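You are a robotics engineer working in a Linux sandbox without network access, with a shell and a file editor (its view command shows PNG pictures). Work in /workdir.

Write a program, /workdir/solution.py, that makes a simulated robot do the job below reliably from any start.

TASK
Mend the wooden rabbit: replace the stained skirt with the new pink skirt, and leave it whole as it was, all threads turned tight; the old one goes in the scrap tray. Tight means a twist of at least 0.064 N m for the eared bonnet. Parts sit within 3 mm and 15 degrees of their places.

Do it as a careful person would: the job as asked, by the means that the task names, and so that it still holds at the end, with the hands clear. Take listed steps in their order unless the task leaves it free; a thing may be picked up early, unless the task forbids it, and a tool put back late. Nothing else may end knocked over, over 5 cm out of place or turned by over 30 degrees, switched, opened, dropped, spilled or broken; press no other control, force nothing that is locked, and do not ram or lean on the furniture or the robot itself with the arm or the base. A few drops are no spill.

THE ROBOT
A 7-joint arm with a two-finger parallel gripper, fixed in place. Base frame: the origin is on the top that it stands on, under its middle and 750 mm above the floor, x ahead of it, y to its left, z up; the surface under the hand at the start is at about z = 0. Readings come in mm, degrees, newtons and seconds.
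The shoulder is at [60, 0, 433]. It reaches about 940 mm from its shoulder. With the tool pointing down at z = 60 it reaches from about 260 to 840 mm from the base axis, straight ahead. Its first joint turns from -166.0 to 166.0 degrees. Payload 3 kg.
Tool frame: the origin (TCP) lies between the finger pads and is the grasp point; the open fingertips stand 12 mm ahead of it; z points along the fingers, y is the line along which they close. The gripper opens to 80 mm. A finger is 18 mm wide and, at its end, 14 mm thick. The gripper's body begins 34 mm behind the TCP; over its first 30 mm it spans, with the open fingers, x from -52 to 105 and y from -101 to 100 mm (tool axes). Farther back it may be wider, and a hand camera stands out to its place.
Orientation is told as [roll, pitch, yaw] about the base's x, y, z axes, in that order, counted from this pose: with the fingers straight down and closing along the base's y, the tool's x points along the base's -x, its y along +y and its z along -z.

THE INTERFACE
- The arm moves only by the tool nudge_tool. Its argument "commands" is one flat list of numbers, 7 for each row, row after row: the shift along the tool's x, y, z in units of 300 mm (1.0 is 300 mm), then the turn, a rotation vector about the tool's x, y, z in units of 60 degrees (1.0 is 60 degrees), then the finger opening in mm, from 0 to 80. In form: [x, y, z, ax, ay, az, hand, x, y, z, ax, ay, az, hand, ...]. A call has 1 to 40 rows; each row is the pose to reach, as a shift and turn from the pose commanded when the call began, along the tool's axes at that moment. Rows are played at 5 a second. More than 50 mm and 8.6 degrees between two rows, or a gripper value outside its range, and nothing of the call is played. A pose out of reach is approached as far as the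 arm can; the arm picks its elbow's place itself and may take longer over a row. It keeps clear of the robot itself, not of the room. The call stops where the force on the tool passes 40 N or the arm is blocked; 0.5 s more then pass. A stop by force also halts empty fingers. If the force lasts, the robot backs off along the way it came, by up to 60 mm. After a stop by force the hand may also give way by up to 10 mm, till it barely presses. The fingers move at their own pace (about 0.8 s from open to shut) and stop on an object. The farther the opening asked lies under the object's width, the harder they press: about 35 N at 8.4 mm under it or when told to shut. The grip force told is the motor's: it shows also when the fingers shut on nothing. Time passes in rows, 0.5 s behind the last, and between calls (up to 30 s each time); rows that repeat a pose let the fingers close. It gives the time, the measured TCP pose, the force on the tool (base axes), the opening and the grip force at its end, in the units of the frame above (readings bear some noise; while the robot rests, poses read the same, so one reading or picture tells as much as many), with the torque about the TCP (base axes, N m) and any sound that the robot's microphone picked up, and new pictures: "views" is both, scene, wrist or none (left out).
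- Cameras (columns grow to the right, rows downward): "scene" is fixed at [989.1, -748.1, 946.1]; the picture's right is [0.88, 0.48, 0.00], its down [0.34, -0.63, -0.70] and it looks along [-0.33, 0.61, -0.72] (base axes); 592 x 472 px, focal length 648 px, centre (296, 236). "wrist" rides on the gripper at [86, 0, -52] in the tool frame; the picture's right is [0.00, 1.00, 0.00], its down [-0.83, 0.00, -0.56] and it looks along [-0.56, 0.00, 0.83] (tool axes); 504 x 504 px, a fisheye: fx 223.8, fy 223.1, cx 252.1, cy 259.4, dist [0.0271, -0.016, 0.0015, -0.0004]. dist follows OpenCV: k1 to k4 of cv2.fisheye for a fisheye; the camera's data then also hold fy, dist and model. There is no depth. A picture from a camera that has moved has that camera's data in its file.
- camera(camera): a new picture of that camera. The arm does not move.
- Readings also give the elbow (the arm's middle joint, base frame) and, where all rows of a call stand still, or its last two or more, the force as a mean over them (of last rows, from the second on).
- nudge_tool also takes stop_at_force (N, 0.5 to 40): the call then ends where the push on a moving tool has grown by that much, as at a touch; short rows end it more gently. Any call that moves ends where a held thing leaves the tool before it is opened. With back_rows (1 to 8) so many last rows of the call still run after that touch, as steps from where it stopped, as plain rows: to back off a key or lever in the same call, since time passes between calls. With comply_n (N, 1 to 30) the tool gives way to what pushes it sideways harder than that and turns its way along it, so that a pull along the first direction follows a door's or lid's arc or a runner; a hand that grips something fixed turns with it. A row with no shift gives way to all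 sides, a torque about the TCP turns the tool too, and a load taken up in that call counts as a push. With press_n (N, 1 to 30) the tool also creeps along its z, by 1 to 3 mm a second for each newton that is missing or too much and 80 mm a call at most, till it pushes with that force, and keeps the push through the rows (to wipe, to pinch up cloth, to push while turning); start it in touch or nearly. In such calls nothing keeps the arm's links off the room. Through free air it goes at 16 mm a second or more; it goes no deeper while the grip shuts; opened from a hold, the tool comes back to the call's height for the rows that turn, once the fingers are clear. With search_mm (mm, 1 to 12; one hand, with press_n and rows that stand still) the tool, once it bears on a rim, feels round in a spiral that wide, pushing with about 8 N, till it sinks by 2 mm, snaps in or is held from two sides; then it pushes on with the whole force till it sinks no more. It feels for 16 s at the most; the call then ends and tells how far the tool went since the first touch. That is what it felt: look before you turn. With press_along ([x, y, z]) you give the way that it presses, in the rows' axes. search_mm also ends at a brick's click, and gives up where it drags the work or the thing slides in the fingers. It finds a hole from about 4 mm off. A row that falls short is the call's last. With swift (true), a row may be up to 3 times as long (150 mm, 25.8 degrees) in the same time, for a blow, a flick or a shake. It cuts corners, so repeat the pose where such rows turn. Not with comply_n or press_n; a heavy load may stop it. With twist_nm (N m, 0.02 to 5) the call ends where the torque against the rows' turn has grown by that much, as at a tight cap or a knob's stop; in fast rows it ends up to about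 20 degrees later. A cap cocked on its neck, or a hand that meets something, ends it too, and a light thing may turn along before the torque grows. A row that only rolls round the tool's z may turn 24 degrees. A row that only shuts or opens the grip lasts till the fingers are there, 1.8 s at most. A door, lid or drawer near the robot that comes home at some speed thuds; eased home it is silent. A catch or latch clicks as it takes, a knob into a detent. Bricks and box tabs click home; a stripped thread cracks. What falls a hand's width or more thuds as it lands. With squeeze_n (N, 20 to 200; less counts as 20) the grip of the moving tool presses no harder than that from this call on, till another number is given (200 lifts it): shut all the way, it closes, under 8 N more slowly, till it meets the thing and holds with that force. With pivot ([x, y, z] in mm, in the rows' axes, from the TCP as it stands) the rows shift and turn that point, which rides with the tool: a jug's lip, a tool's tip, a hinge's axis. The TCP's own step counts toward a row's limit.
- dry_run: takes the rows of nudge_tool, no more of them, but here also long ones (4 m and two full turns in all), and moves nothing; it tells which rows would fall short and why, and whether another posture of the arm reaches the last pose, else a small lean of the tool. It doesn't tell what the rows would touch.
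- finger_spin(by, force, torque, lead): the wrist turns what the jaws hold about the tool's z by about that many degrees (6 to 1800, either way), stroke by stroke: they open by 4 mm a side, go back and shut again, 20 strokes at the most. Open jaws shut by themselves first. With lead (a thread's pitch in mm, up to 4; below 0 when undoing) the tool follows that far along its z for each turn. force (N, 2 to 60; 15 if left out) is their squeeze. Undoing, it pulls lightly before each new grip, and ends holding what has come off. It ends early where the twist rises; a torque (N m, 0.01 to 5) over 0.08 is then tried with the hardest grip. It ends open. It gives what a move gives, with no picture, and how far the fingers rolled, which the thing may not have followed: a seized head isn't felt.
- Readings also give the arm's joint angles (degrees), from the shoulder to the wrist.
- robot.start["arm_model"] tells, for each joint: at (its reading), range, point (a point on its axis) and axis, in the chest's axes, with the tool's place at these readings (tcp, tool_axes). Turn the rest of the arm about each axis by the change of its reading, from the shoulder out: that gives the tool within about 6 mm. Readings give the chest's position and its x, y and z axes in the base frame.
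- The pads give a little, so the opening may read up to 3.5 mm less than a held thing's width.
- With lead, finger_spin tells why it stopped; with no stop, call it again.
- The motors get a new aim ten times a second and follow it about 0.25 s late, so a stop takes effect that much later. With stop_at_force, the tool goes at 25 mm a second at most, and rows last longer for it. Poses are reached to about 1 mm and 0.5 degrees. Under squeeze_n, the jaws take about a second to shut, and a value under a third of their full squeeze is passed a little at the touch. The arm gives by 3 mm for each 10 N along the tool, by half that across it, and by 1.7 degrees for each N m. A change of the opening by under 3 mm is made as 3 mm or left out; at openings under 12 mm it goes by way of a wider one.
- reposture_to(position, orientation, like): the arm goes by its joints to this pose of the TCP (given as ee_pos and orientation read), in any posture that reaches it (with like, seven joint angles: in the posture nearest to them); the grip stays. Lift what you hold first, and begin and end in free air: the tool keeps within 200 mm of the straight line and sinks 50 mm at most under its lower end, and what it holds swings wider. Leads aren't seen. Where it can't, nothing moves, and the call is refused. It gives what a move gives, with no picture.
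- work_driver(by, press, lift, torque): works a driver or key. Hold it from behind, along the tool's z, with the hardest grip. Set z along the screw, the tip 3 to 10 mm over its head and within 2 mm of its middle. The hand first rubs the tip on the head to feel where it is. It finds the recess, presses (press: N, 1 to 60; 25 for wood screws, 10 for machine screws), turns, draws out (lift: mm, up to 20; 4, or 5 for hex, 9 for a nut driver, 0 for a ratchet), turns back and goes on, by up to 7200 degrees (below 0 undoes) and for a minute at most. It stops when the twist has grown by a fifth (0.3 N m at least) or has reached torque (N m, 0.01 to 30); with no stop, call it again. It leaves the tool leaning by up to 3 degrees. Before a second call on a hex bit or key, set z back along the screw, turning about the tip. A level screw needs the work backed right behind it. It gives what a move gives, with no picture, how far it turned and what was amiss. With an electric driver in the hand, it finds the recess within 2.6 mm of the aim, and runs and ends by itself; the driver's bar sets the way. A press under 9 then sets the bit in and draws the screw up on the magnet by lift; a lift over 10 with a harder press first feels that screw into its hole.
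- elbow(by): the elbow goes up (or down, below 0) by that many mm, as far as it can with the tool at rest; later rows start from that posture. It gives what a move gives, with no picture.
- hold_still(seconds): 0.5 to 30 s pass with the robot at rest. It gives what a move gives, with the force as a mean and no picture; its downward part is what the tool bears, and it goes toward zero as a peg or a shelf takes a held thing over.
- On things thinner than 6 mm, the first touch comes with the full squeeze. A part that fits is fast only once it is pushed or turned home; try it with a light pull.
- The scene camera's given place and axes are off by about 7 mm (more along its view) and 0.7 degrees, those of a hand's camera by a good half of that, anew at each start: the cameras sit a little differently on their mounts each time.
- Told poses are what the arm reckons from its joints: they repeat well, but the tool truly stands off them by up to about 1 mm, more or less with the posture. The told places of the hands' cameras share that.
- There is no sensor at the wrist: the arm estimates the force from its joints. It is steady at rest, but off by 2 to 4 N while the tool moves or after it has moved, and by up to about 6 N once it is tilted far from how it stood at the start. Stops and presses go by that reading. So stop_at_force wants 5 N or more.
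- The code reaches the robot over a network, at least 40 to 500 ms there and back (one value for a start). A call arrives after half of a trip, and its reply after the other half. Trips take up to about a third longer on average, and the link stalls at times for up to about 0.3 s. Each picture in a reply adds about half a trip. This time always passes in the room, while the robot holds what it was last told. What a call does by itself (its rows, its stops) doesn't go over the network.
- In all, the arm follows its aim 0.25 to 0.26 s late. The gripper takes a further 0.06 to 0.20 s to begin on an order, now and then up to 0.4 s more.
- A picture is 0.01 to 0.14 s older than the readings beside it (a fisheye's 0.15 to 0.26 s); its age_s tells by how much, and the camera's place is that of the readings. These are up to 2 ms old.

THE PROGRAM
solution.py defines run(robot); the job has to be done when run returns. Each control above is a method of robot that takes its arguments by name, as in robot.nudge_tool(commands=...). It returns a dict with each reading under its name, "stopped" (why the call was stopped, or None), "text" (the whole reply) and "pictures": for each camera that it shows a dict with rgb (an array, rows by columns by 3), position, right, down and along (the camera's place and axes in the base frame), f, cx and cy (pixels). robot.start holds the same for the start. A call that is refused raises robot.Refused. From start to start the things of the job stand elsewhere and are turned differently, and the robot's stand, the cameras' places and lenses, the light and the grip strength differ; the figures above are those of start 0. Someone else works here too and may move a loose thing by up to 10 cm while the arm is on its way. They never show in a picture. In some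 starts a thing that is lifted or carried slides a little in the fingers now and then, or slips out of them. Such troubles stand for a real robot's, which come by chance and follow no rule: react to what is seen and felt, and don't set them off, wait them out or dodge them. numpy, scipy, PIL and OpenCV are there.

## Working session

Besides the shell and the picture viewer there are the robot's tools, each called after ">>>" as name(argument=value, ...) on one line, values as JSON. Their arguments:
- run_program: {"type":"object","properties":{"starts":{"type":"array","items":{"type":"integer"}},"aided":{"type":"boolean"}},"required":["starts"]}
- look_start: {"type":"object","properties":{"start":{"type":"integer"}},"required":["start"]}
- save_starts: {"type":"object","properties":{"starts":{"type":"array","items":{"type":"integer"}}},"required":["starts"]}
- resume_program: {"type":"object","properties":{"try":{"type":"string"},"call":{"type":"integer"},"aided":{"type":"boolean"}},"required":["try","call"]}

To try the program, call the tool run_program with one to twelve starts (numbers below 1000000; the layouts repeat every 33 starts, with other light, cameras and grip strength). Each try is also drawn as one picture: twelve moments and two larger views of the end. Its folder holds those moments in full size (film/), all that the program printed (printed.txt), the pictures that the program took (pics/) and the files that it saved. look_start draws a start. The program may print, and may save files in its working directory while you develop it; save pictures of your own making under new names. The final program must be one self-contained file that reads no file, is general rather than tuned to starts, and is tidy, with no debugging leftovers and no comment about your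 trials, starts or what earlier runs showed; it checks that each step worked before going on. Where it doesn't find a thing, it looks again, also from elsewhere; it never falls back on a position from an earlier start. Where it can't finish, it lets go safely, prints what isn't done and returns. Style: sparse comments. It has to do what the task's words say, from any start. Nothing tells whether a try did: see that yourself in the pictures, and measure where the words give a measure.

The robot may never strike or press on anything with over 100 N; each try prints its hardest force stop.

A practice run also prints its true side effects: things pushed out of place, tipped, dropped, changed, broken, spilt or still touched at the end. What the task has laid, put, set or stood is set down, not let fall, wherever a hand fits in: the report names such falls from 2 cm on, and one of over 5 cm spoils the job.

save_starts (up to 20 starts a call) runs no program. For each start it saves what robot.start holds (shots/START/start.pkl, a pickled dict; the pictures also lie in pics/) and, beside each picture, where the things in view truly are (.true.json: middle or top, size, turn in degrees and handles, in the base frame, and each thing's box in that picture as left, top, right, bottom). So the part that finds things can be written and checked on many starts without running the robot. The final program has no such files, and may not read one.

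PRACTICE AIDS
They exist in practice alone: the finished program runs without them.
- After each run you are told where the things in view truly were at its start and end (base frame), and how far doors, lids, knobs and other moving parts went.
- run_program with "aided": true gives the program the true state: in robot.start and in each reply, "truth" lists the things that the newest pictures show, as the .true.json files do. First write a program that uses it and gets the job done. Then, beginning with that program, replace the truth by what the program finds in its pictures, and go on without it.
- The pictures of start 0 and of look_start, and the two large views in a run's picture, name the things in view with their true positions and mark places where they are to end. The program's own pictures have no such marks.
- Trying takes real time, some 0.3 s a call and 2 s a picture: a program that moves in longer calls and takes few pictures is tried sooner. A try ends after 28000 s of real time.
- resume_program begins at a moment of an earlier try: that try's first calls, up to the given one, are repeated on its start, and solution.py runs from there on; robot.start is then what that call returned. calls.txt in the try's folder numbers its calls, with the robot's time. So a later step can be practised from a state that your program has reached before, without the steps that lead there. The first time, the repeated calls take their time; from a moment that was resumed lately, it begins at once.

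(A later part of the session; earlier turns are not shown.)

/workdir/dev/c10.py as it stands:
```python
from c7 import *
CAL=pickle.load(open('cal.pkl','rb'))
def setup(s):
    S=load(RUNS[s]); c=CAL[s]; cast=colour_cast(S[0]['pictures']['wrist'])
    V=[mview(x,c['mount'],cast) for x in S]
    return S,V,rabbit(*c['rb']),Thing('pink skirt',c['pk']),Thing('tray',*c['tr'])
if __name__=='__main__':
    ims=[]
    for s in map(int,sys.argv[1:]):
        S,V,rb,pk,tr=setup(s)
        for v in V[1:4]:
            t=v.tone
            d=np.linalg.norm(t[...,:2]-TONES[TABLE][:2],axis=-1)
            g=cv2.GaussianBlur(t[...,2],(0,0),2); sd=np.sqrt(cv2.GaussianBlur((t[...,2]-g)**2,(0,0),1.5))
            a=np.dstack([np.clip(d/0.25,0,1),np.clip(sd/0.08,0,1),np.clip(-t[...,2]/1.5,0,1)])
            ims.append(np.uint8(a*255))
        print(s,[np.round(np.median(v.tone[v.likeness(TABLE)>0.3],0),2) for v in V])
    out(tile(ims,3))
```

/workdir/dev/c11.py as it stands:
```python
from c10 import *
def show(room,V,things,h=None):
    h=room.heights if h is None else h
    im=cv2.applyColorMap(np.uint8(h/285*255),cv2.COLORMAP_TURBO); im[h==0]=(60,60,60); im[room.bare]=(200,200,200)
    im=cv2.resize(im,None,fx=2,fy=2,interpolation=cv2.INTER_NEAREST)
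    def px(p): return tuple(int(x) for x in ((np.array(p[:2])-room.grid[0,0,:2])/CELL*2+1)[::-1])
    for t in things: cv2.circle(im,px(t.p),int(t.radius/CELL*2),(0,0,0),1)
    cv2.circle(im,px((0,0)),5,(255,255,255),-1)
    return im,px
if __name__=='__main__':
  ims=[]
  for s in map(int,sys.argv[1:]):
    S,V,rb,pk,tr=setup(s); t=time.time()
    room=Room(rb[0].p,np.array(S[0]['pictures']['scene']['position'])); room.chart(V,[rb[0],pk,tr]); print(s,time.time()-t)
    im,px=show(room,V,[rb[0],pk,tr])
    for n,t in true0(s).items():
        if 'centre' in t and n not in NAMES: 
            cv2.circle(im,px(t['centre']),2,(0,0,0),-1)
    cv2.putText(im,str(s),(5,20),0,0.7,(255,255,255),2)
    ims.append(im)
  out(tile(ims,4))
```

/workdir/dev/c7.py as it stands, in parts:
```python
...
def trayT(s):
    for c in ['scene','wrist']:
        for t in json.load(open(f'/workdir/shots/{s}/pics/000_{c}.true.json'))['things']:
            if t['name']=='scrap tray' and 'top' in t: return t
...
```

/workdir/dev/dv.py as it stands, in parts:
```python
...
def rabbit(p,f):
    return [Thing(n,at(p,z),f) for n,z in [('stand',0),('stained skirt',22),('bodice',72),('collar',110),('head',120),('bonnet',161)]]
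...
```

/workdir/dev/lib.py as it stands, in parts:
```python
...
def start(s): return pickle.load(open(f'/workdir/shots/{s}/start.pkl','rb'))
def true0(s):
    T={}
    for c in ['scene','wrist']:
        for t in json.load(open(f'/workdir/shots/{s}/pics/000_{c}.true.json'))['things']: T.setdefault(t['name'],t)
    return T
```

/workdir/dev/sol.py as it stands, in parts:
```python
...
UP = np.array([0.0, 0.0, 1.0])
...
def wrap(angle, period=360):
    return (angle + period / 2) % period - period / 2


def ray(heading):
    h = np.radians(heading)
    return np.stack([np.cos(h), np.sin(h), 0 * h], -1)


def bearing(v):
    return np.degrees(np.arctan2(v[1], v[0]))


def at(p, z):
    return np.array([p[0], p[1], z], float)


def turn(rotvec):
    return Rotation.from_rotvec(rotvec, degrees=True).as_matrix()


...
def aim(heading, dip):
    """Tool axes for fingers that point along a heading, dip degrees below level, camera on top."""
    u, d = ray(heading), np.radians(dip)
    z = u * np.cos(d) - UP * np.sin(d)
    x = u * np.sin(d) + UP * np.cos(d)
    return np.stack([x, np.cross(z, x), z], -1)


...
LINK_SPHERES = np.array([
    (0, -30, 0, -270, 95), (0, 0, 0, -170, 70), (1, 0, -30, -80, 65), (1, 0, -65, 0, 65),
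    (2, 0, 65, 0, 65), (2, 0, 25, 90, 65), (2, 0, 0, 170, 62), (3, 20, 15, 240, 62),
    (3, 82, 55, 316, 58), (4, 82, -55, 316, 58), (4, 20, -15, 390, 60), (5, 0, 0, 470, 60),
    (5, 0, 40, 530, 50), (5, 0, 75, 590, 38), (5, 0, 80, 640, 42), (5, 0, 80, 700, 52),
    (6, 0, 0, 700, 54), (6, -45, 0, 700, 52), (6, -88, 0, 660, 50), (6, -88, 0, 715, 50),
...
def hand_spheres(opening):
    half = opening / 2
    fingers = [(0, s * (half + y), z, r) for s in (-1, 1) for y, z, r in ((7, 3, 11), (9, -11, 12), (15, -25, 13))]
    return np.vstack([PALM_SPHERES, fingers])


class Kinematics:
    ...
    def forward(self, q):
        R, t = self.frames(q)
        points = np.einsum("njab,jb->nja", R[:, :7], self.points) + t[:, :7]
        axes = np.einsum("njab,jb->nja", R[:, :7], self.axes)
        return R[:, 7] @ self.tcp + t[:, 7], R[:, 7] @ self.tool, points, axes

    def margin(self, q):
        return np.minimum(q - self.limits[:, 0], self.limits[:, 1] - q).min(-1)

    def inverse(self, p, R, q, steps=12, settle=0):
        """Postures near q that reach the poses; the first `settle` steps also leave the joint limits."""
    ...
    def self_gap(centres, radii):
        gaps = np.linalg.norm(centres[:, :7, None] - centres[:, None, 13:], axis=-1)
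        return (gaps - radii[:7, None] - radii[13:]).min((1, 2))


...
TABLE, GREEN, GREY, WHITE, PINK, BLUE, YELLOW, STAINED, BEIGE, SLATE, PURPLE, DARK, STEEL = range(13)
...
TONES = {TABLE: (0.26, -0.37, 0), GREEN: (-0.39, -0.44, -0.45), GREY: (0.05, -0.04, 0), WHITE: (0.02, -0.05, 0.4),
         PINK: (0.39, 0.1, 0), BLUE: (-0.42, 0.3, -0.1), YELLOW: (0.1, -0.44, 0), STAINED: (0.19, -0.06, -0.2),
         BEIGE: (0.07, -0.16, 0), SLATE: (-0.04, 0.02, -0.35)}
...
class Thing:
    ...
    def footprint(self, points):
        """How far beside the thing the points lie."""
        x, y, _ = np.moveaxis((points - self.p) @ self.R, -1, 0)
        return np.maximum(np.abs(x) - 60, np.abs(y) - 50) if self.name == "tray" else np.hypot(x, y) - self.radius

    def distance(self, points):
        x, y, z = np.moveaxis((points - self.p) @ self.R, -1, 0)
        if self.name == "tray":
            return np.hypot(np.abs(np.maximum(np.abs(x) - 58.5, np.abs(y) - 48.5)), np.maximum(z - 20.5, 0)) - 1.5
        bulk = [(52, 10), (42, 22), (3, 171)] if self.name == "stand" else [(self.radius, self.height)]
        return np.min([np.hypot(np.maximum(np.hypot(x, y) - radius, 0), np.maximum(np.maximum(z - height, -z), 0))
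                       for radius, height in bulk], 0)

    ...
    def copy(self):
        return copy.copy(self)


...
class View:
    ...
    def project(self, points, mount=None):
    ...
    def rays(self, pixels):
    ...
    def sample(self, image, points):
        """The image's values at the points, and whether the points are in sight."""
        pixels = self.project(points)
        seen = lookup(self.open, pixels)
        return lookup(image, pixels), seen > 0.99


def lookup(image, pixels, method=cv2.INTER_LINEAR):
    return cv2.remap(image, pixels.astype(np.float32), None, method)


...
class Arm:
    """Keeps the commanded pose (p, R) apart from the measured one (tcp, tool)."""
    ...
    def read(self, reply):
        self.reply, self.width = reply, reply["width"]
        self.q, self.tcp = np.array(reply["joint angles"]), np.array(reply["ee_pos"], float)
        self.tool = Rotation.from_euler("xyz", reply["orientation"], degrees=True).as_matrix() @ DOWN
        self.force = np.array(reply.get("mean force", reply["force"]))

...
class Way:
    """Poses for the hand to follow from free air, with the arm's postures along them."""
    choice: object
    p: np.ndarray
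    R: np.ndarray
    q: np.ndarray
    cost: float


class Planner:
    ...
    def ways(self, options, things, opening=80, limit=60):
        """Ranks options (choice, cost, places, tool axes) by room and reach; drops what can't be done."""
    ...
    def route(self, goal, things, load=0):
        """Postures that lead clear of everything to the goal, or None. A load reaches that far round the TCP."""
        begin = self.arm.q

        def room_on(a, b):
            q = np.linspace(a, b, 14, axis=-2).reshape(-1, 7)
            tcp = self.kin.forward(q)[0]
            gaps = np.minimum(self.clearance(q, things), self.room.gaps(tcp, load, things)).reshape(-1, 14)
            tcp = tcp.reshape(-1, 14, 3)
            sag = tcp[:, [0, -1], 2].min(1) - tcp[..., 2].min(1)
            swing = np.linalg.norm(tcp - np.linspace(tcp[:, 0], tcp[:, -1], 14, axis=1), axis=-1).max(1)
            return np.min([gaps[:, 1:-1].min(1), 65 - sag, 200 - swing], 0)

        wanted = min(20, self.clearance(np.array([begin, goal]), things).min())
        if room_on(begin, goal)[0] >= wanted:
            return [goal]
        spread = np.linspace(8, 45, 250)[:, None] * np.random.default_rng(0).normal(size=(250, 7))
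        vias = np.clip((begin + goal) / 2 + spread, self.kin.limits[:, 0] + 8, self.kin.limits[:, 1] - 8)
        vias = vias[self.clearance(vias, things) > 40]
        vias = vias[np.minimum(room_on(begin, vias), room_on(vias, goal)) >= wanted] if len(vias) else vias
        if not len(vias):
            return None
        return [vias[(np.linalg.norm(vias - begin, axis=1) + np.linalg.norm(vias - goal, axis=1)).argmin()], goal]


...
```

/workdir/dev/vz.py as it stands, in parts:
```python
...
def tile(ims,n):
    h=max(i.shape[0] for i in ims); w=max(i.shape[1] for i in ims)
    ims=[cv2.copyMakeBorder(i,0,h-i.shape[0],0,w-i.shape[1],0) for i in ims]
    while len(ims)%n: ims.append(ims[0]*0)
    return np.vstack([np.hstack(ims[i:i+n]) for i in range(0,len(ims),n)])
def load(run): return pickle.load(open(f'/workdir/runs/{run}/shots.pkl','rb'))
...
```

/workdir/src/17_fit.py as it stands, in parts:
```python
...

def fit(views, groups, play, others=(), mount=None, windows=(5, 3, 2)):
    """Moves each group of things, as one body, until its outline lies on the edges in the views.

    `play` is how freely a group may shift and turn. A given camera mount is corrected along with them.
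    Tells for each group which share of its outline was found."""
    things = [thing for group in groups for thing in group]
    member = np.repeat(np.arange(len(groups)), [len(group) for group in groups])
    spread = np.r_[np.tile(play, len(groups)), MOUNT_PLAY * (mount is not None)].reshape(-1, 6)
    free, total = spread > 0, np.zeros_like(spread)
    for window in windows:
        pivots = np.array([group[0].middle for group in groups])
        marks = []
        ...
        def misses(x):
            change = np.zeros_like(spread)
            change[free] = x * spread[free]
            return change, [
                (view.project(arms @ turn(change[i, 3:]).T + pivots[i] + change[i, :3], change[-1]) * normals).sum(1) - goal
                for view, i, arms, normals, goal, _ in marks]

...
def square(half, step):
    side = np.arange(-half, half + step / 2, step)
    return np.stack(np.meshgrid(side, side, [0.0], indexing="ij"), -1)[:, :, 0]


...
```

View /workdir/view/a.png

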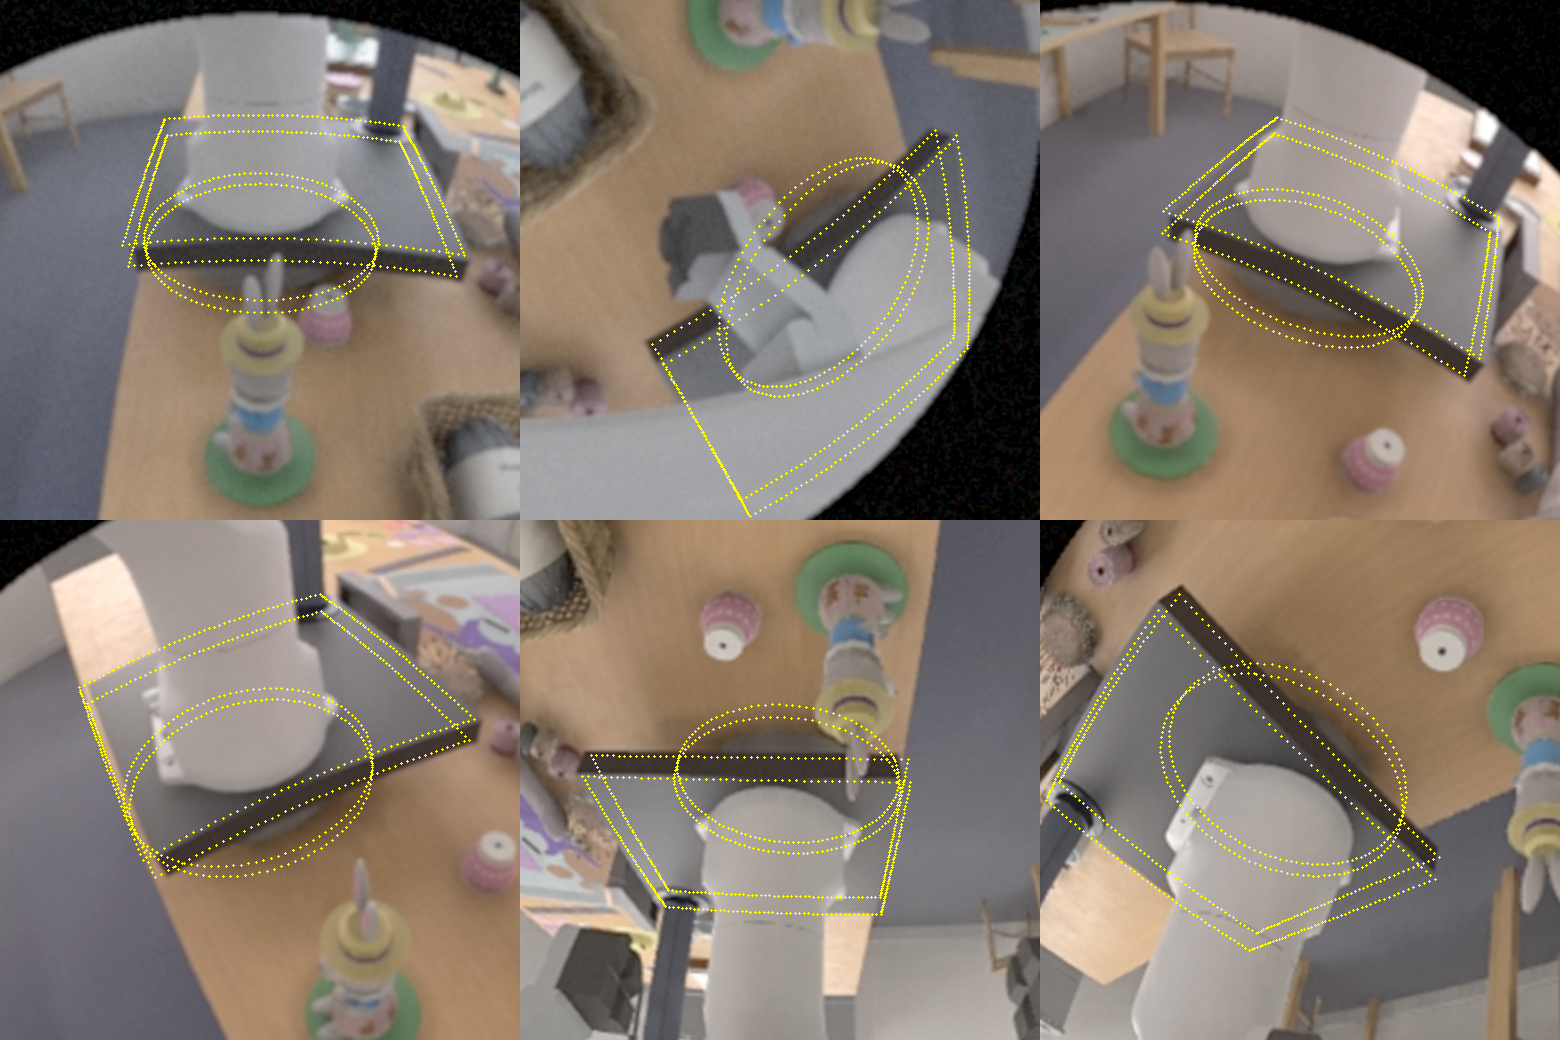

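```bash
cd /workdir; python3 - <<'E'
import pickle
print({tuple(pickle.load(open(f'shots/{s}/start.pkl','rb'))['chest position']) for s in range(33)})
E
cat > src/30_room.py <<'E'


# ---------------------------------------------------------------- what stands about

CELL, CLUTTER = 5, 285
# The robot's own stand: a slab (middle, half sizes) on a round foot, and a mast (place, radius).
SLAB, FOOT, MAST = (np.array([-30, 45, 85]), np.array([171, 176, 16])), 125, (np.array([-170, 172]), 45)


def plain_ground(view):
    """Masks of the bare table, and of the table and the floor: large even areas, wooden or dark."""
    light = view.tone[..., 2]
    grain = cv2.GaussianBlur((light - cv2.GaussianBlur(light, (0, 0), 2)) ** 2, (0, 0), 1.2)
    wood = np.linalg.norm(cv2.blur(view.tone[..., :2], (3, 3)) - TONES[TABLE][:2], axis=-1) < 0.14
    masks = []
    for kind, least in ((wood, 300), (~wood & (light < -0.3), 4000)):
        areas, _ = ndimage.label(ndimage.binary_opening(kind & (grain < 0.03 ** 2) & (view.open > 0), iterations=2))
        large = (areas > 0) & (np.bincount(areas.ravel())[areas] > least)
        masks.append(ndimage.binary_dilation(large, iterations=2))
    return np.float32(masks[0]), np.float32(masks[0] | masks[1])


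def stereo_heights(views, grid):
    """For each pixel of each view, the height at which the other views agree with it; huge if at none."""
    size, window = (2 * len(grid),) * 2, (9, 9)
    pixels = np.dstack(np.indices(views[0].open.shape)[::-1])[1::3, 1::3]
    slopes = [rays[..., :2] / np.maximum(-rays[..., 2:], 0.05) for rays in (view.rays(pixels) for view in views)]
    levels, scores = np.arange(0, CLUTTER, 5), []
    for z in levels:
        maps = [cv2.resize(view.project(grid + z * UP), size) for view in views]
        seen = [cv2.blur(lookup(view.open, m), window) > 0.99 for view, m in zip(views, maps)]
        detail = [lookup(view.tone[..., 2], m) for view, m in zip(views, maps)]
        detail = [d - cv2.blur(d, window) for d in detail]
        detail = [d * s / np.sqrt(cv2.blur(d * d, window) + 0.02 ** 2) for d, s in zip(detail, seen)]
        scores.append([])
        for view, mine, slope in zip(views, detail, slopes):
            agree = np.sort([cv2.blur(mine * other, window) for other in detail if other is not mine], 0)[-2:].mean(0)
            places = view.origin[:2] + slope * (view.origin[2] - z) - grid[0, 0, :2]
            scores[-1].append(lookup(agree, places[..., ::-1] * 2 / CELL + 0.5))
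    scores = ndimage.uniform_filter(np.array(scores), (1, 1, 3, 3))
    heights = np.where(scores.max(0) > 0.5, levels[scores.argmax(0)], 1000).astype(np.float32)
    heights = ndimage.grey_opening(ndimage.median_filter(heights, (1, 3, 3)), (1, 5, 5))
    return [cv2.resize(h, views[0].open.shape, interpolation=cv2.INTER_NEAREST) for h in heights]


class Room:
    """A height map round the rabbit. What has not been seen counts as tall clutter."""

    def __init__(self, centre, lens):
        self.grid, self.lens = square(500, CELL) + at(centre, 0), lens
        self.bare = np.zeros(self.grid.shape[:2], bool)
        self.set_heights(np.full(self.bare.shape, CLUTTER))

    def chart(self, views, things):
        """Lowers the map wherever the views see through to something farther; the things are left out."""
        levels = np.arange(10, CLUTTER, 10)
        under = np.min([thing.footprint(self.grid) for thing in things], 0) < 14
        slab = (np.abs(self.grid - SLAB[0]) < SLAB[1] + 15)[..., :2].all(-1)
        votes, sights = np.zeros((2, len(levels), *under.shape))
        wood = under.copy()
        for view, surface in zip(views, stereo_heights(views, self.grid)):
            table, ground = plain_ground(view)
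            wood |= view.sample(table, self.grid)[0] > 0.5
            for i, z in enumerate(levels):
                pixels = view.project(self.grid + z * UP)
                seen = lookup(view.open, pixels) > 0.99
                sights[i] += seen
                votes[i] += seen * (2 * lookup(ground, pixels) + (lookup(surface, pixels, cv2.INTER_NEAREST) < z))
        heights, standing = np.zeros(under.shape), np.ones_like(under)
        for z, solid, sure in zip(levels, (votes < 1.9) & ~under & ~slab, sights >= 3):
            standing = ndimage.binary_opening(solid & ndimage.binary_dilation(standing), np.ones((2, 2)))
            standing = ndimage.binary_dilation(standing, iterations=4, mask=solid & sure)
            heights[standing] = z + 5
        self.bare = wood & (heights == 0) & ~slab
        self.set_heights(heights)

    def set_heights(self, heights):
        heights[[0, -1]] = heights[:, [0, -1]] = CLUTTER
        self.heights, self.levels = heights, np.arange(15, CLUTTER + 1, 10)
        self.spaces = np.dstack([cv2.distanceTransform(np.uint8(heights <= level - 5), cv2.DIST_L2, 5) * CELL
                                 for level in self.levels])

    def cells(self, points):
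        index = np.rint((points[..., :2] - self.grid[0, 0, :2]) / CELL).astype(int)
        return tuple(np.moveaxis(np.clip(index, 0, len(self.grid) - 1), -1, 0))

    def gaps(self, centres, radii, things):
        """How far each sphere stays from everything but the table itself."""
        over = np.maximum(centres[..., 2:].astype(np.float32) - self.levels.astype(np.float32), 0)
        gaps = [np.sqrt((self.spaces[self.cells(centres)] ** 2 + over ** 2).min(-1)),
                np.linalg.norm(np.maximum(np.abs(centres - SLAB[0]) - SLAB[1], 0), axis=-1),
                np.hypot(np.linalg.norm(centres[..., :2], axis=-1) - FOOT, np.maximum(centres[..., 2] - SLAB[0][2], 0)),
                np.linalg.norm(centres[..., :2] - MAST[0], axis=-1) - MAST[1],
                np.linalg.norm(centres - self.lens, axis=-1) - 70]
        return np.min(gaps + [thing.distance(centres) for thing in things], 0) - radii
E
cat > src/40_plan.py <<'E'


# ---------------------------------------------------------------- choosing postures

@dataclass
class Way:
    """Poses for the hand to follow from free air, with the arm's postures along them."""
    choice: object
    cost: float
    p: np.ndarray
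    R: np.ndarray
    q: np.ndarray = None


def tightness(gap):
    return 8 * np.exp(-np.maximum(gap, 0) / 10)


def between(values, count=3):
    """The values along axis 1 with further ones in between."""
    steps = np.arange((values.shape[1] - 1) * count + 1) / count
    return np.einsum("ij,nj...->ni...", np.maximum(1 - np.abs(steps[:, None] - np.arange(values.shape[1])), 0), values)


class Planner:
    def __init__(self, arm, room):
        self.arm, self.kin, self.room = arm, arm.kin, room

    def clearance(self, q, things, opening=80, handled=()):
        """How far the arm stays from the room, the things and itself. The hand may be near `handled` things."""
        centres, radii = self.kin.spheres(q, opening)
        links, hand = slice(4, len(LINK_SPHERES)), slice(len(LINK_SPHERES), None)
        arm = self.room.gaps(centres[:, links], radii[links], [*things, *handled])
        return np.min([np.minimum(arm, centres[:, links, 2] - radii[links]).min(1) - 5,
                       self.room.gaps(centres[:, hand], radii[hand], things).min(1),
                       self.kin.self_gap(centres, radii) - 8], 0)

    def rank(self, ways, things, opening=80, handled=(), load=0, limit=50):
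        """Gives the ways postures and sorts them by room and reach; drops those that can't be gone."""
        if not ways:
            return []
        costs, p, R = (np.array([getattr(way, key) for way in ways], float) for key in ("cost", "p", "R"))
        hand = np.vstack([hand_spheres(opening), (0, 0, 0, load)])
        wrists = np.linalg.norm(p - 215 * R[..., 2] - self.kin.shoulder, axis=-1)
        strain = np.exp((wrists.max(1) - 690) / 30) + np.exp((280 - wrists.min(1)) / 50)
        picks = np.argsort(costs + strain)[:25 * limit]
        gaps = self.room.gaps(between(p[picks, :, None] + hand[:, :3] @ R[picks].swapaxes(-1, -2)), hand[:, 3], things)
        gaps = gaps.min((1, 2))
        order = np.argsort((costs + strain)[picks] + tightness(gaps) + 1e6 * (gaps <= 2))[:min(limit, (gaps > 2).sum())]
        if not len(order):
            return []
        count, mid, picks = p.shape[1], p.shape[1] // 2, picks[order]
        seeds = np.concatenate([self.kin.seeds(p[picks, mid]), np.tile(self.arm.q, (len(picks), 1, 1))], 1)
        picks, gaps = np.repeat(picks, seeds.shape[1]), np.repeat(gaps[order], seeds.shape[1])
        q = np.zeros((len(picks), count, 7))
        q[:, mid], good = self.kin.inverse(p[picks, mid], R[picks, mid], seeds.reshape(-1, 7), settle=22)
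        for i in [*range(mid + 1, count), *range(mid - 1, -1, -1), None]:
            picks, gaps, q = picks[good], gaps[good], q[good]
            if not len(picks):
                return []
            if i is not None:
                q[:, i], good = self.kin.inverse(p[picks, i], R[picks, i], q[:, i - np.sign(i - mid)], steps=7)
        gaps = np.minimum(gaps, self.clearance(q.reshape(-1, 7), things, opening, handled).reshape(-1, count).min(1))
        margins = self.kin.margin(q).min(1)
        costs = (costs[picks] + tightness(gaps) + 8 * np.exp(-margins / 7) + np.abs(q[:, 0] - self.arm.q).max(1) / 200
                 + np.abs(np.diff(q[..., :6], axis=1)).max(-1, initial=0).sum(1) / 150)
        return [replace(ways[picks[i]], cost=costs[i], p=p[picks[i]], R=R[picks[i]], q=q[i])
                for i in np.argsort(costs) if gaps[i] > 2 and margins[i] > 3]

    def sweep(self, way):
        """Spheres (x, y, z, radius) that the arm fills near the table on this way."""
        centres, radii = self.kin.spheres(between(way.q[None])[0], 76)
        spheres = np.dstack([centres, np.broadcast_to(radii, centres.shape[:2])]).reshape(-1, 4)
        return spheres[spheres[:, 2] - spheres[:, 3] < 110]

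    def route(self, goal, things, load=0):
        """Postures that lead clear of everything to the goal, or None. A load reaches that far round the TCP."""
        begin = self.arm.q

        def room_at(q):
            tcp = self.kin.forward(q)[0]
            return np.min([self.clearance(q, things), self.room.gaps(tcp, load, things), tcp[:, 2] - 70], 0), tcp

        def room_on(a, b):
            gaps, tcp = room_at(np.linspace(a, b, 20, axis=-2).reshape(-1, 7))
            gaps, tcp = gaps.reshape(-1, 20), tcp.reshape(-1, 20, 3)
            sag = tcp[:, [0, -1], 2].min(1) - tcp[..., 2].min(1)
            swing = np.linalg.norm(tcp - np.linspace(tcp[:, 0], tcp[:, -1], 20, axis=1), axis=-1).max(1)
            return np.min([gaps[:, 1:-1].min(1), 65 - sag, 200 - swing], 0)

        wanted = min(20, room_at(np.array([begin, goal]))[0].min() - 1)
        if room_on(begin, goal)[0] >= wanted:
            return [goal]
        spread = np.linspace(8, 45, 400)[:, None] * np.random.default_rng(0).normal(size=(400, 7))
        vias = np.clip((begin + goal) / 2 + spread, self.kin.limits[:, 0] + 8, self.kin.limits[:, 1] - 8)
        vias = vias[room_at(vias)[0] > 35]
        vias = vias[np.minimum(room_on(begin, vias), room_on(vias, goal)) >= wanted] if len(vias) else vias
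        if not len(vias):
            return None
        return [vias[(np.linalg.norm(vias - begin, axis=1) + np.linalg.norm(vias - goal, axis=1)).argmin()], goal]
E
python3 - <<'E'
p='/workdir/src/17_fit.py'; s=open(p).read()
s=s.replace('def fit(views, groups, play, others=(), mount=None, windows=(5, 3, 2)):','def fit(views, groups, play, others=(), mount=None, windows=(5, 3, 2), frame=np.eye(3)):')
s=s.replace('''    `play` is how freely a group may shift and turn. A given camera mount is corrected along with them.''','''    `play` is how freely a group may shift and turn along the frame's axes. A given camera mount is corrected too.''')
s=s.replace('''            change[free] = x * spread[free]
''','''            change[free] = x * spread[free]
            change[:-1] = (change[:-1].reshape(-1, 3) @ frame.T).reshape(-1, 6)
''')
open(p,'w').write(s)
E
```

```text
{(-0.0, -0.2, 433.1), (-0.2, -0.0, 432.9), (-0.2, 0.1, 433.0), (0.1, -0.0, 432.9), (-0.1, 0.1, 433.0), (0.2, -0.0, 432.9), (0.1, -0.2, 433.1), (-0.2, 0.1, 433.1), (-0.1, 0.0, 432.9), (-0.1, 0.1, 433.1), (0.2, 0.1, 433.1), (-0.1, -0.0, 433.3), (-0.1, 0.1, 432.9), (-0.1, 0.2, 433.0), (-0.1, -0.1, 433.0), (0.1, 0.2, 433.0), (0.1, -0.1, 433.0), (0.2, 0.2, 433.0), (-0.0, 0.0, 433.0), (0.0, 0.0, 433.1), (-0.1, -0.1, 432.9), (0.1, 0.0, 433.0), (0.1, -0.1, 432.9), (-0.0, 0.0, 432.9), (-0.1, 0.0, 433.0), (0.0, 0.1, 433.0), (-0.1, -0.0, 433.1)}
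```

```bash
cd /workdir; cat > src/50_ways.py <<'E'


# ---------------------------------------------------------------- grips and ways

ROD, HOVER = 171, 150
SEATS = {"stained skirt": 22, "pink skirt": 22, "bodice": 72, "collar": 110, "head": 120, "bonnet": 161}
WIDTHS = {"stained skirt": 54.7, "pink skirt": 54.7, "bodice": 49.5, "collar": 43, "head": 44, "bonnet": 6}
OPENINGS = {"stained skirt": 76, "pink skirt": 76, "bodice": 72, "collar": 66, "head": 70, "bonnet": 50}
ANY_SIDE = range(0, 360, 15)


@dataclass(eq=False)
class Grip:
    """The tool's place and axes in a part's own axes."""
    p: np.ndarray
    R: np.ndarray
    cost: float = 0

    def tool(self, foot, facing):
        spin = turn(facing * UP)
        return foot + spin @ self.p, spin @ self.R


def grips(sides, heights, square_on=0):
    """Grips from headings (counted from the part's front), with the TCP's height for each dip."""
    return [Grip(height * UP, aim(side, dip), square_on * (wrap(side, 180) / 20) ** 2)
            for side in sides for dip, height in heights.items()]


GRIPS = {"stained skirt": grips(ANY_SIDE, {20: 21}), "pink skirt": grips(ANY_SIDE, {33: 21}),
         "bodice": grips(np.add.outer((0, 180), (-20, -10, 0, 10, 20)).ravel(), {40: 28}, 2),
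         "collar": grips(ANY_SIDE, {45: 15.5}),
         "head": grips(np.add.outer((0, 180), (-30, -15, 0, 15, 30)).ravel(), dict.fromkeys((45, 60, 75, 90), 21.5), 0.7),
         "bonnet": grips((90, 270), {90: 39})}
STEEP_GRIPS = grips(ANY_SIDE, {45: 22, 60: 22, 75: 22, 90: 20})
TRAY_GRIPS = [Grip(10 * ray(side) + 35 * UP, aim(side, dip)) for side in ANY_SIDE for dip in (45, 55)]


def ahead(R):
    return np.cross(UP, R[:, 1])


def make_way(choice, cost, poses):
    return Way(choice, cost, *(np.array(column) for column in zip(*poses)))


def table_way(grip, foot, facing, cost=0, slide=0):
    """Straight down to a part's place; with `slide`, down behind it and then level."""
    p, R = grip.tool(foot, facing)
    back = p - slide * ahead(R)
    poses = [(at(back, HOVER), R), (back + (4 if slide else 55) * UP, R), (p, R)]
    return make_way((grip, foot, facing), cost + grip.cost + bool(slide), poses)


def rod_way(name, grip, stand, facing, cost=0, sense=1):
    """From a lookout behind the rod, over it, and down to the part's seat."""
    p, R = grip.tool(at(stand.p, SEATS[name]), facing)
    top = at(p, 262 if name == "bonnet" else 215)
    poses = [(top - (70 if R[2, 2] > -0.9 else 40) * ahead(R), R), (top, R)]
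    if name == "bonnet":
        poses += [(p, turn(sense * angle * UP) @ R) for angle in (0, 100, 200)]
    elif name == "pink skirt":
        # Steeply held, the camera would meet the rod: the hand swivels flat about the pads on the way down.
        flat = turn(R[:, 1] * (np.degrees(np.arcsin(-R[2, 2])) - 20))
        pads = at(p, 12.5 + SEATS[name])
        low = pads + flat @ (p - pads)
        poses += [(at(p, 135), R), (at(low, 95), flat @ R), (low, flat @ R)]
    else:
        poses += [((top + p) / 2, R), (p, R)]
    return make_way((grip, facing), cost + grip.cost, poses)
E
cat > src/60_bench.py <<'E'


# ---------------------------------------------------------------- where things are, and where they can go

UPRIGHT = np.array([8, 8, 0.5, 0, 0, 10])


class Bench:
    """The rabbit as it stands (`stack`), the things on the table (`loose`) and the part in the hand."""

    def __init__(self, arm, room):
        self.arm, self.room, self.planner = arm, room, Planner(arm, room)
        self.stack, self.loose, self.held, self.grip = [], [], None, None

    @property
    def stand(self):
        return self.stack[0]

    @property
    def things(self):
        return self.stack + self.loose

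    def named(self, name):
        return next(thing for thing in [*self.things, self.held] if thing.name == name)

    def rod_ways(self, name, loose=None, sense=1):
        ways = [rod_way(name, grip, self.stand, self.stand.facing, sense=sense) for grip in GRIPS[name]]
        return self.planner.rank(ways, self.loose if loose is None else loose, OPENINGS[name], self.stack)

    def table_ways(self, part, costs):
        """Ways to a part on the table, for the grips in `costs`."""
        ways = [table_way(grip, part.p, part.facing, cost, slide) for grip, cost in costs.items() for slide in (0, 45)]
        others = [thing for thing in self.things if thing is not part]
        return self.planner.rank(ways, others, OPENINGS[part.name], load=part.radius - 4)

    def tray_ways(self):
        tray = self.named("tray")
        ways = [table_way(grip, tray.p, tray.facing) for grip in TRAY_GRIPS]
        return self.planner.rank(ways, [t for t in self.things if t.name != "stained skirt"], 64)

    def parking_ways(self, part, grip, reserved, booked=()):
        """Ways to bare places where the part is out of the reserved ways and clear of the booked places."""
        room = self.room
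        others = [thing for thing in self.things if thing is not part]
        space = (cv2.distanceTransform(np.uint8(room.bare), cv2.DIST_L2, 5) * CELL)[::3, ::3] - part.radius
        places = room.grid[::3, ::3][space > 12]
        beside = np.min([thing.footprint(places) for thing in [*others, *booked]], 0) - part.radius
        spheres = np.vstack([self.planner.sweep(way) for way in reserved] + [[(0, 0, 999, 0)]])
        level = np.maximum(np.linalg.norm(places[:, None, :2] - spheres[:, :2], axis=-1) - part.radius, 0)
        gap = (np.hypot(level, np.maximum(spheres[:, 2] - part.height, 0)) - spheres[:, 3]).min(1)
        costs = (tightness(gap) + tightness(beside) / 2 + 2 * np.exp(-space[space > 12] / 25)
                 + np.linalg.norm(places - self.stand.p, axis=1) / 200)
        picks = np.argsort(costs + 1e6 * ((gap < 4) | (beside < 8)))[:min(200, ((gap >= 4) & (beside >= 8)).sum())]
        ways = [table_way(grip, places[i], facing, costs[i]) for i in picks for facing in range(i % 2 * 15, 360, 30)]
        return self.planner.rank(ways, others, OPENINGS[part.name], load=part.radius, limit=80)

    def reserve(self, current):
        """The ways that later steps need, and places booked for the parts that come off after the current one."""
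        names = [part.name for part in self.stack[1:] if part is not current]
        rods = {name: self.rod_ways(name)[:1] for name in [*names, current.name]}
        ways = [way for best in rods.values() for way in best]
        if "stained skirt" in names:
            pink = self.named("pink skirt")
            ways += self.tray_ways()[:1]
            if pink is not current:
                ways += self.table_ways(pink, dict.fromkeys(GRIPS[pink.name], 0))[:1]
        booked = []
        for name in names:
            if "skirt" not in name and rods[name] and current.name != "pink skirt":
                for way in self.parking_ways(self.named(name), rods[name][0].choice[0], ways, booked)[:1]:
                    ways.append(way)
                    booked.append(Thing(name, way.choice[1]))
        return ways, booked
E
cd dev; cat > p1.py <<'E'
from c11 import *
import os
class FakeRobot:
    def __init__(s,st): s.start=st
def room_of(s):
    f=f'/workdir/dev/room{s}.pkl'
    if not os.path.exists(f):
        S,V,rb,pk,tr=setup(s); room=Room(rb[0].p,np.array(S[0]['pictures']['scene']['position'])); room.chart(V,[rb[0],pk,tr])
        pickle.dump((room.grid,room.heights,room.bare,tr.p,tr.facing),open(f,'wb'))
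    return pickle.load(open(f,'rb'))
def bench_of(s):
    st=start(s); T=true0(s); tt=trayT(s)
    rb=rabbit(T['rabbit stand']['centre'],T['rabbit stand']['yaw']-90); pk=Thing('pink skirt',at(T['pink skirt']['centre'],0)); tr=Thing('tray',at(tt['top'],0),tt['yaw'])
    room=Room(rb[0].p,np.array(st['pictures']['scene']['position']))
    src=s if s in RUNS else (30 if s in (7,13,16,18) else 0)
    g,h,b,tp,tf=room_of(src)
    if src==s: tp,tf=tr.p,tr.facing
    else: tf=trayT(src)['yaw']
    X=(room.grid-tr.p)@turn((tr.facing-tf)*UP)+tp
    m=np.float32((X[...,:2]-g[0,0,:2])/5)[...,::-1].copy()
    H=cv2.remap(np.float32(h),m,None,cv2.INTER_NEAREST,borderValue=285); B=cv2.remap(np.uint8(b),m,None,cv2.INTER_NEAREST)>0
    slab=(np.abs(room.grid-SLAB[0])<SLAB[1]+15)[...,:2].all(-1); H[slab]=0
    room.bare=B&~slab; room.set_heights(H)
    b=Bench(Arm(FakeRobot(st)),room); b.stack=rb; b.loose=[pk,tr]
    return b
def d(ws): 
    if not ws: return '   ----    '
    w=ws[0]; R=w.R[-1] if len(w.R)==3 else w.R[0]
    return '%4.1f(%4.0f,%2.0f)'%(w.cost,bearing(ahead(R)),np.degrees(np.arcsin(np.clip(-R[2,2],-1,1))))
if __name__=='__main__':
  for s in (map(int,sys.argv[1:]) if sys.argv[1:] else range(33)):
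    b=bench_of(s); t=time.time(); pk=b.named('pink skirt')
    line='%2d '%s+' '.join(n[:4]+d(b.rod_ways(n)) for n in ('bonnet','head','collar','bodice','stained skirt','pink skirt'))
    line+=' tray'+d(b.tray_ways())+' pick'+d(b.table_ways(pk,dict.fromkeys(GRIPS[pk.name],0)))+' steep'+d(b.table_ways(pk,dict.fromkeys(STEEP_GRIPS,0)))
    print(line,'%.1fs'%(time.time()-t),flush=True)
E
python3 p1.py
```

```text
 0 bonn 2.0(  39,90) head 2.4( -51,45) coll 2.3( -81,45) bodi 1.5( -51,40) stai 3.0(  84,20) pink 2.8(  84,33) tray 3.4( 180,55) pick 0.7(  60,33) steep 0.5(  60,60) 0.9s
 1 bonn 0.6(  89,90) head 3.0(  14,45) coll 2.3(  74,45) bodi 3.0(   9,40) stai 1.3(  29,20) pink 1.2(  29,33) tray 3.4( 180,55) pick 0.7(  75,33) steep 0.4(  60,75) 0.9s
 2 bonn 0.9(  70,90) head 3.1( -35,45) coll 2.3( -95,45) bodi 3.4( -30,40) stai 1.2(  70,20) pink 1.0(  70,33) tray 3.4( 180,55) pick 3.6( -45,33) steep 0.6( -60,75) 0.9s
 3 bonn 0.6( 106,90) head 2.7(  16,45) coll 2.3(  76,45) bodi 2.2(  16,40) stai 6.2( -89,20) pink 2.5(-119,33) tray 3.4( 180,55) pick 0.7(  75,33) steep 0.5(  75,45) 0.8s
 4 bonn 0.8(  68,90) head 2.5( 158,45) coll 2.3(  98,45) bodi 2.2( 158,40) stai 3.9(  98,20) pink 3.0(-127,33) tray 3.3( 180,55) pick 0.8(  45,33) steep 0.5(  45,75) 0.9s
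 5 bonn 0.6(  92,90) head 3.0(  17,45) coll 2.3(  77,45) bodi 2.9(  12,40) stai 2.6( -58,20) pink 2.7( -58,33) tray 3.4( 180,55) pick 0.6(  90,33) steep 0.4(  90,60) 0.9s
 6 bonn 0.7(  82,90) head 3.1( 157,45) coll 2.3(  97,45) bodi 4.0( -28,40) stai 4.1( 127,20) pink 3.5(-128,33) tray 3.3( 180,55) pick 0.7(  60,33) steep 0.4(  60,60) 0.9s
 7 bonn 5.5(   8,90) head 2.5(  98,45) coll 2.4(-172,45) bodi 1.5(  98,40) stai 0.8(  98,20) pink 1.0(  98,33) tray 3.2( -90,55) pick   ----     steep 3.7(-120,90) 0.8s
 8 bonn   ----     head 3.5(-121,45) coll 2.4( 164,45) bodi 2.6(-116,40) stai 0.8( 149,20) pink 0.9( 164,33) tray 3.2(  90,55) pick   ----     steep 2.6(-150,60) 0.8s
 9 bonn 0.6( 149,90) head 2.2(  59,45) coll 2.2(  89,45) bodi 1.3(  59,40) stai 2.1( -61,20) pink 2.3( -61,33) tray 3.3( 180,55) pick 0.7(  60,33) steep 0.4(  60,60) 0.9s
10 bonn   ----     head 2.6(-126,45) coll 2.4( 174,45) bodi 1.6(-126,40) stai 1.3(  99,20) pink 1.4( 129,33) tray 3.2( -90,55) pick   ----     steep   ----     0.7s
11 bonn   ----     head 3.5(  37,45) coll 2.8(  82,45) bodi 2.2(  22,40) stai 1.1(  37,20) pink 1.4(  37,33) tray 3.2(-180,55) pick 1.7( -75,33) steep 0.9( 105,90) 0.7s
12 bonn 0.9(  85,90) head 3.1( -20,45) coll 2.3( -80,45) bodi 3.3( -15,40) stai 1.5(  85,20) pink 1.5(  85,33) tray 3.3( 180,55) pick   ----     steep 2.2(  30,90) 0.6s
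13 bonn 2.9( 141,90) head 2.3(-129,45) coll 2.4( 156,45) bodi 1.9(-119,40) stai 1.3(  81,20) pink 1.5(  81,33) tray 3.2(  90,55) pick 1.5( 135,33) steep 2.8( 165,45) 0.7s
14 bonn 0.6(  71,90) head 3.1( -34,45) coll 2.3(  56,45) bodi 3.1( -29,40) stai 1.6(  56,20) pink 1.0(  56,33) tray 3.4( 180,55) pick 4.0( -60,33) steep 0.5( 135,90) 0.7s
15 bonn   ----     head 3.3( 157,45) coll 2.5(-143,45) bodi 2.3( 142,40) stai 1.2( 142,20) pink 1.5( 142,33) tray 3.3( -45,55) pick   ----     steep   ----     0.5s
16 bonn 3.8(-171,90) head 2.4(  99,45) coll 2.3( 129,45) bodi 1.5(  99,40) stai 1.9( 114,20) pink 2.0( 114,33) tray 3.2(  90,55) pick 2.6(  90,33) steep 2.5(  60,75) 0.7s
17 bonn 3.3(  29,90) head 2.3( -61,45) coll 2.3( -76,45) bodi 1.4( -61,40) stai 2.6( -91,20) pink 2.6( -91,33) tray 3.4( 180,55) pick 0.7(  90,33) steep 0.5(  90,60) 0.8s
18 bonn 3.5(-166,90) head 2.6( 104,45) coll 2.3( 179,45) bodi 1.7( 104,40) stai 1.6( 104,20) pink 1.8( 104,33) tray 3.3(  90,55) pick 6.2(  90,33) steep 4.3(  60,75) 0.8s
19 bonn 0.6(  98,90) head 3.0(  23,45) coll 2.3( -82,45) bodi 2.8(  18,40) stai 2.2( 113,20) pink 2.3( 113,33) tray 3.5( -30,55) pick 0.8(  60,33) steep 0.4(  45,60) 0.9s
20 bonn 0.8( 110,90) head 2.8(  20,45) coll 2.3(-100,45) bodi 2.2(  30,40) stai 3.6( 125,20) pink 3.6( 125,33) tray 3.3( 180,55) pick 0.7(  75,33) steep 0.4(-105,90) 0.9s
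21 bonn 0.7( 141,90) head 2.3(-129,45) coll 2.3(-114,45) bodi 1.4(-129,40) stai 0.9(-114,20) pink 1.0(-114,33) tray 3.3( 180,55) pick 3.9( 105,33) steep 0.3(-120,90) 1.0s
22 bonn 0.6(  96,90) head 2.6(   6,45) coll 2.3(  66,45) bodi 1.9(   6,40) stai 1.6(  66,20) pink 1.0(  66,33) tray 3.4( 180,55) pick 4.2( -30,33) steep 0.5(  75,90) 1.0s
23 bonn 0.9(  65,90) head 2.8( -25,45) coll 2.3(  80,45) bodi 2.2( -25,40) stai 1.2( 110,20) pink 1.2(  95,33) tray 3.4( 180,55) pick 0.6( 120,33) steep 0.4( 135,60) 0.9s
24 bonn 1.0(  63,90) head 2.6( -27,45) coll 2.3(  78,45) bodi 1.8( -27,40) stai 2.9(  48,20) pink 3.0(  48,33) tray 3.4( 180,55) pick 0.7(  60,33) steep 0.4(  45,60) 0.9s
25 bonn 0.9(  69,90) head 2.7( -21,45) coll 2.3( -66,45) bodi 2.2( -31,40) stai 1.3(  69,20) pink 1.1( -66,33) tray 3.4( 180,55) pick 0.6(  90,33) steep 0.4(  90,45) 0.9s
26 bonn 0.8(  97,90) head 2.9(  22,45) coll 2.3( -98,45) bodi 2.3(  17,40) stai 1.1( -98,20) pink 1.2( -98,33) tray 3.4( 180,55) pick 2.5(  60,33) steep 0.4( -75,75) 0.9s
27 bonn 0.6( 128,90) head 2.3(  38,45) coll 2.2( -82,45) bodi 1.5(  38,40) stai 0.9( -97,20) pink 0.9( -97,33) tray 3.4( 180,55) pick 0.6( 105,33) steep 0.4(  90,60) 0.9s
28 bonn 0.7(  88,90) head 3.5(  13,45) coll 2.3(  88,45) bodi 4.3(  18,40) stai 1.0( 103,20) pink 1.1( 103,33) tray 3.4( 180,55) pick 0.6( 120,33) steep 0.4( 135,60) 0.9s
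29 bonn 0.7( 107,90) head 2.8(  17,45) coll 2.2( -73,45) bodi 2.3(  27,40) stai 6.0( -58,20) pink 6.9( -58,33) tray 3.4( 180,55) pick 0.7(  75,33) steep 0.5(  75,45) 0.9s
30 bonn   ----     head 4.2(  95,45) coll 2.7( 170,45) bodi 3.4(  90,40) stai 0.8( 140,20) pink 1.1( 155,33) tray 3.3( -90,55) pick   ----     steep 5.4(-135,60) 0.8s
31 bonn 1.1(  60,90) head 2.6( -30,45) coll 2.3( -75,45) bodi 1.9( -30,40) stai 1.0(  60,20) pink 1.1(  60,33) tray 3.4( 180,55) pick 5.9( -30,33) steep 0.7( 105,90) 0.9s
32 bonn 0.6( 112,90) head 2.5(  22,45) coll 2.3( -83,45) bodi 1.7(  22,40) stai 2.0( -53,20) pink 2.1( -53,33) tray 3.3( 180,55) pick 0.6(  75,33) steep 0.4( 180,90) 0.9s
```

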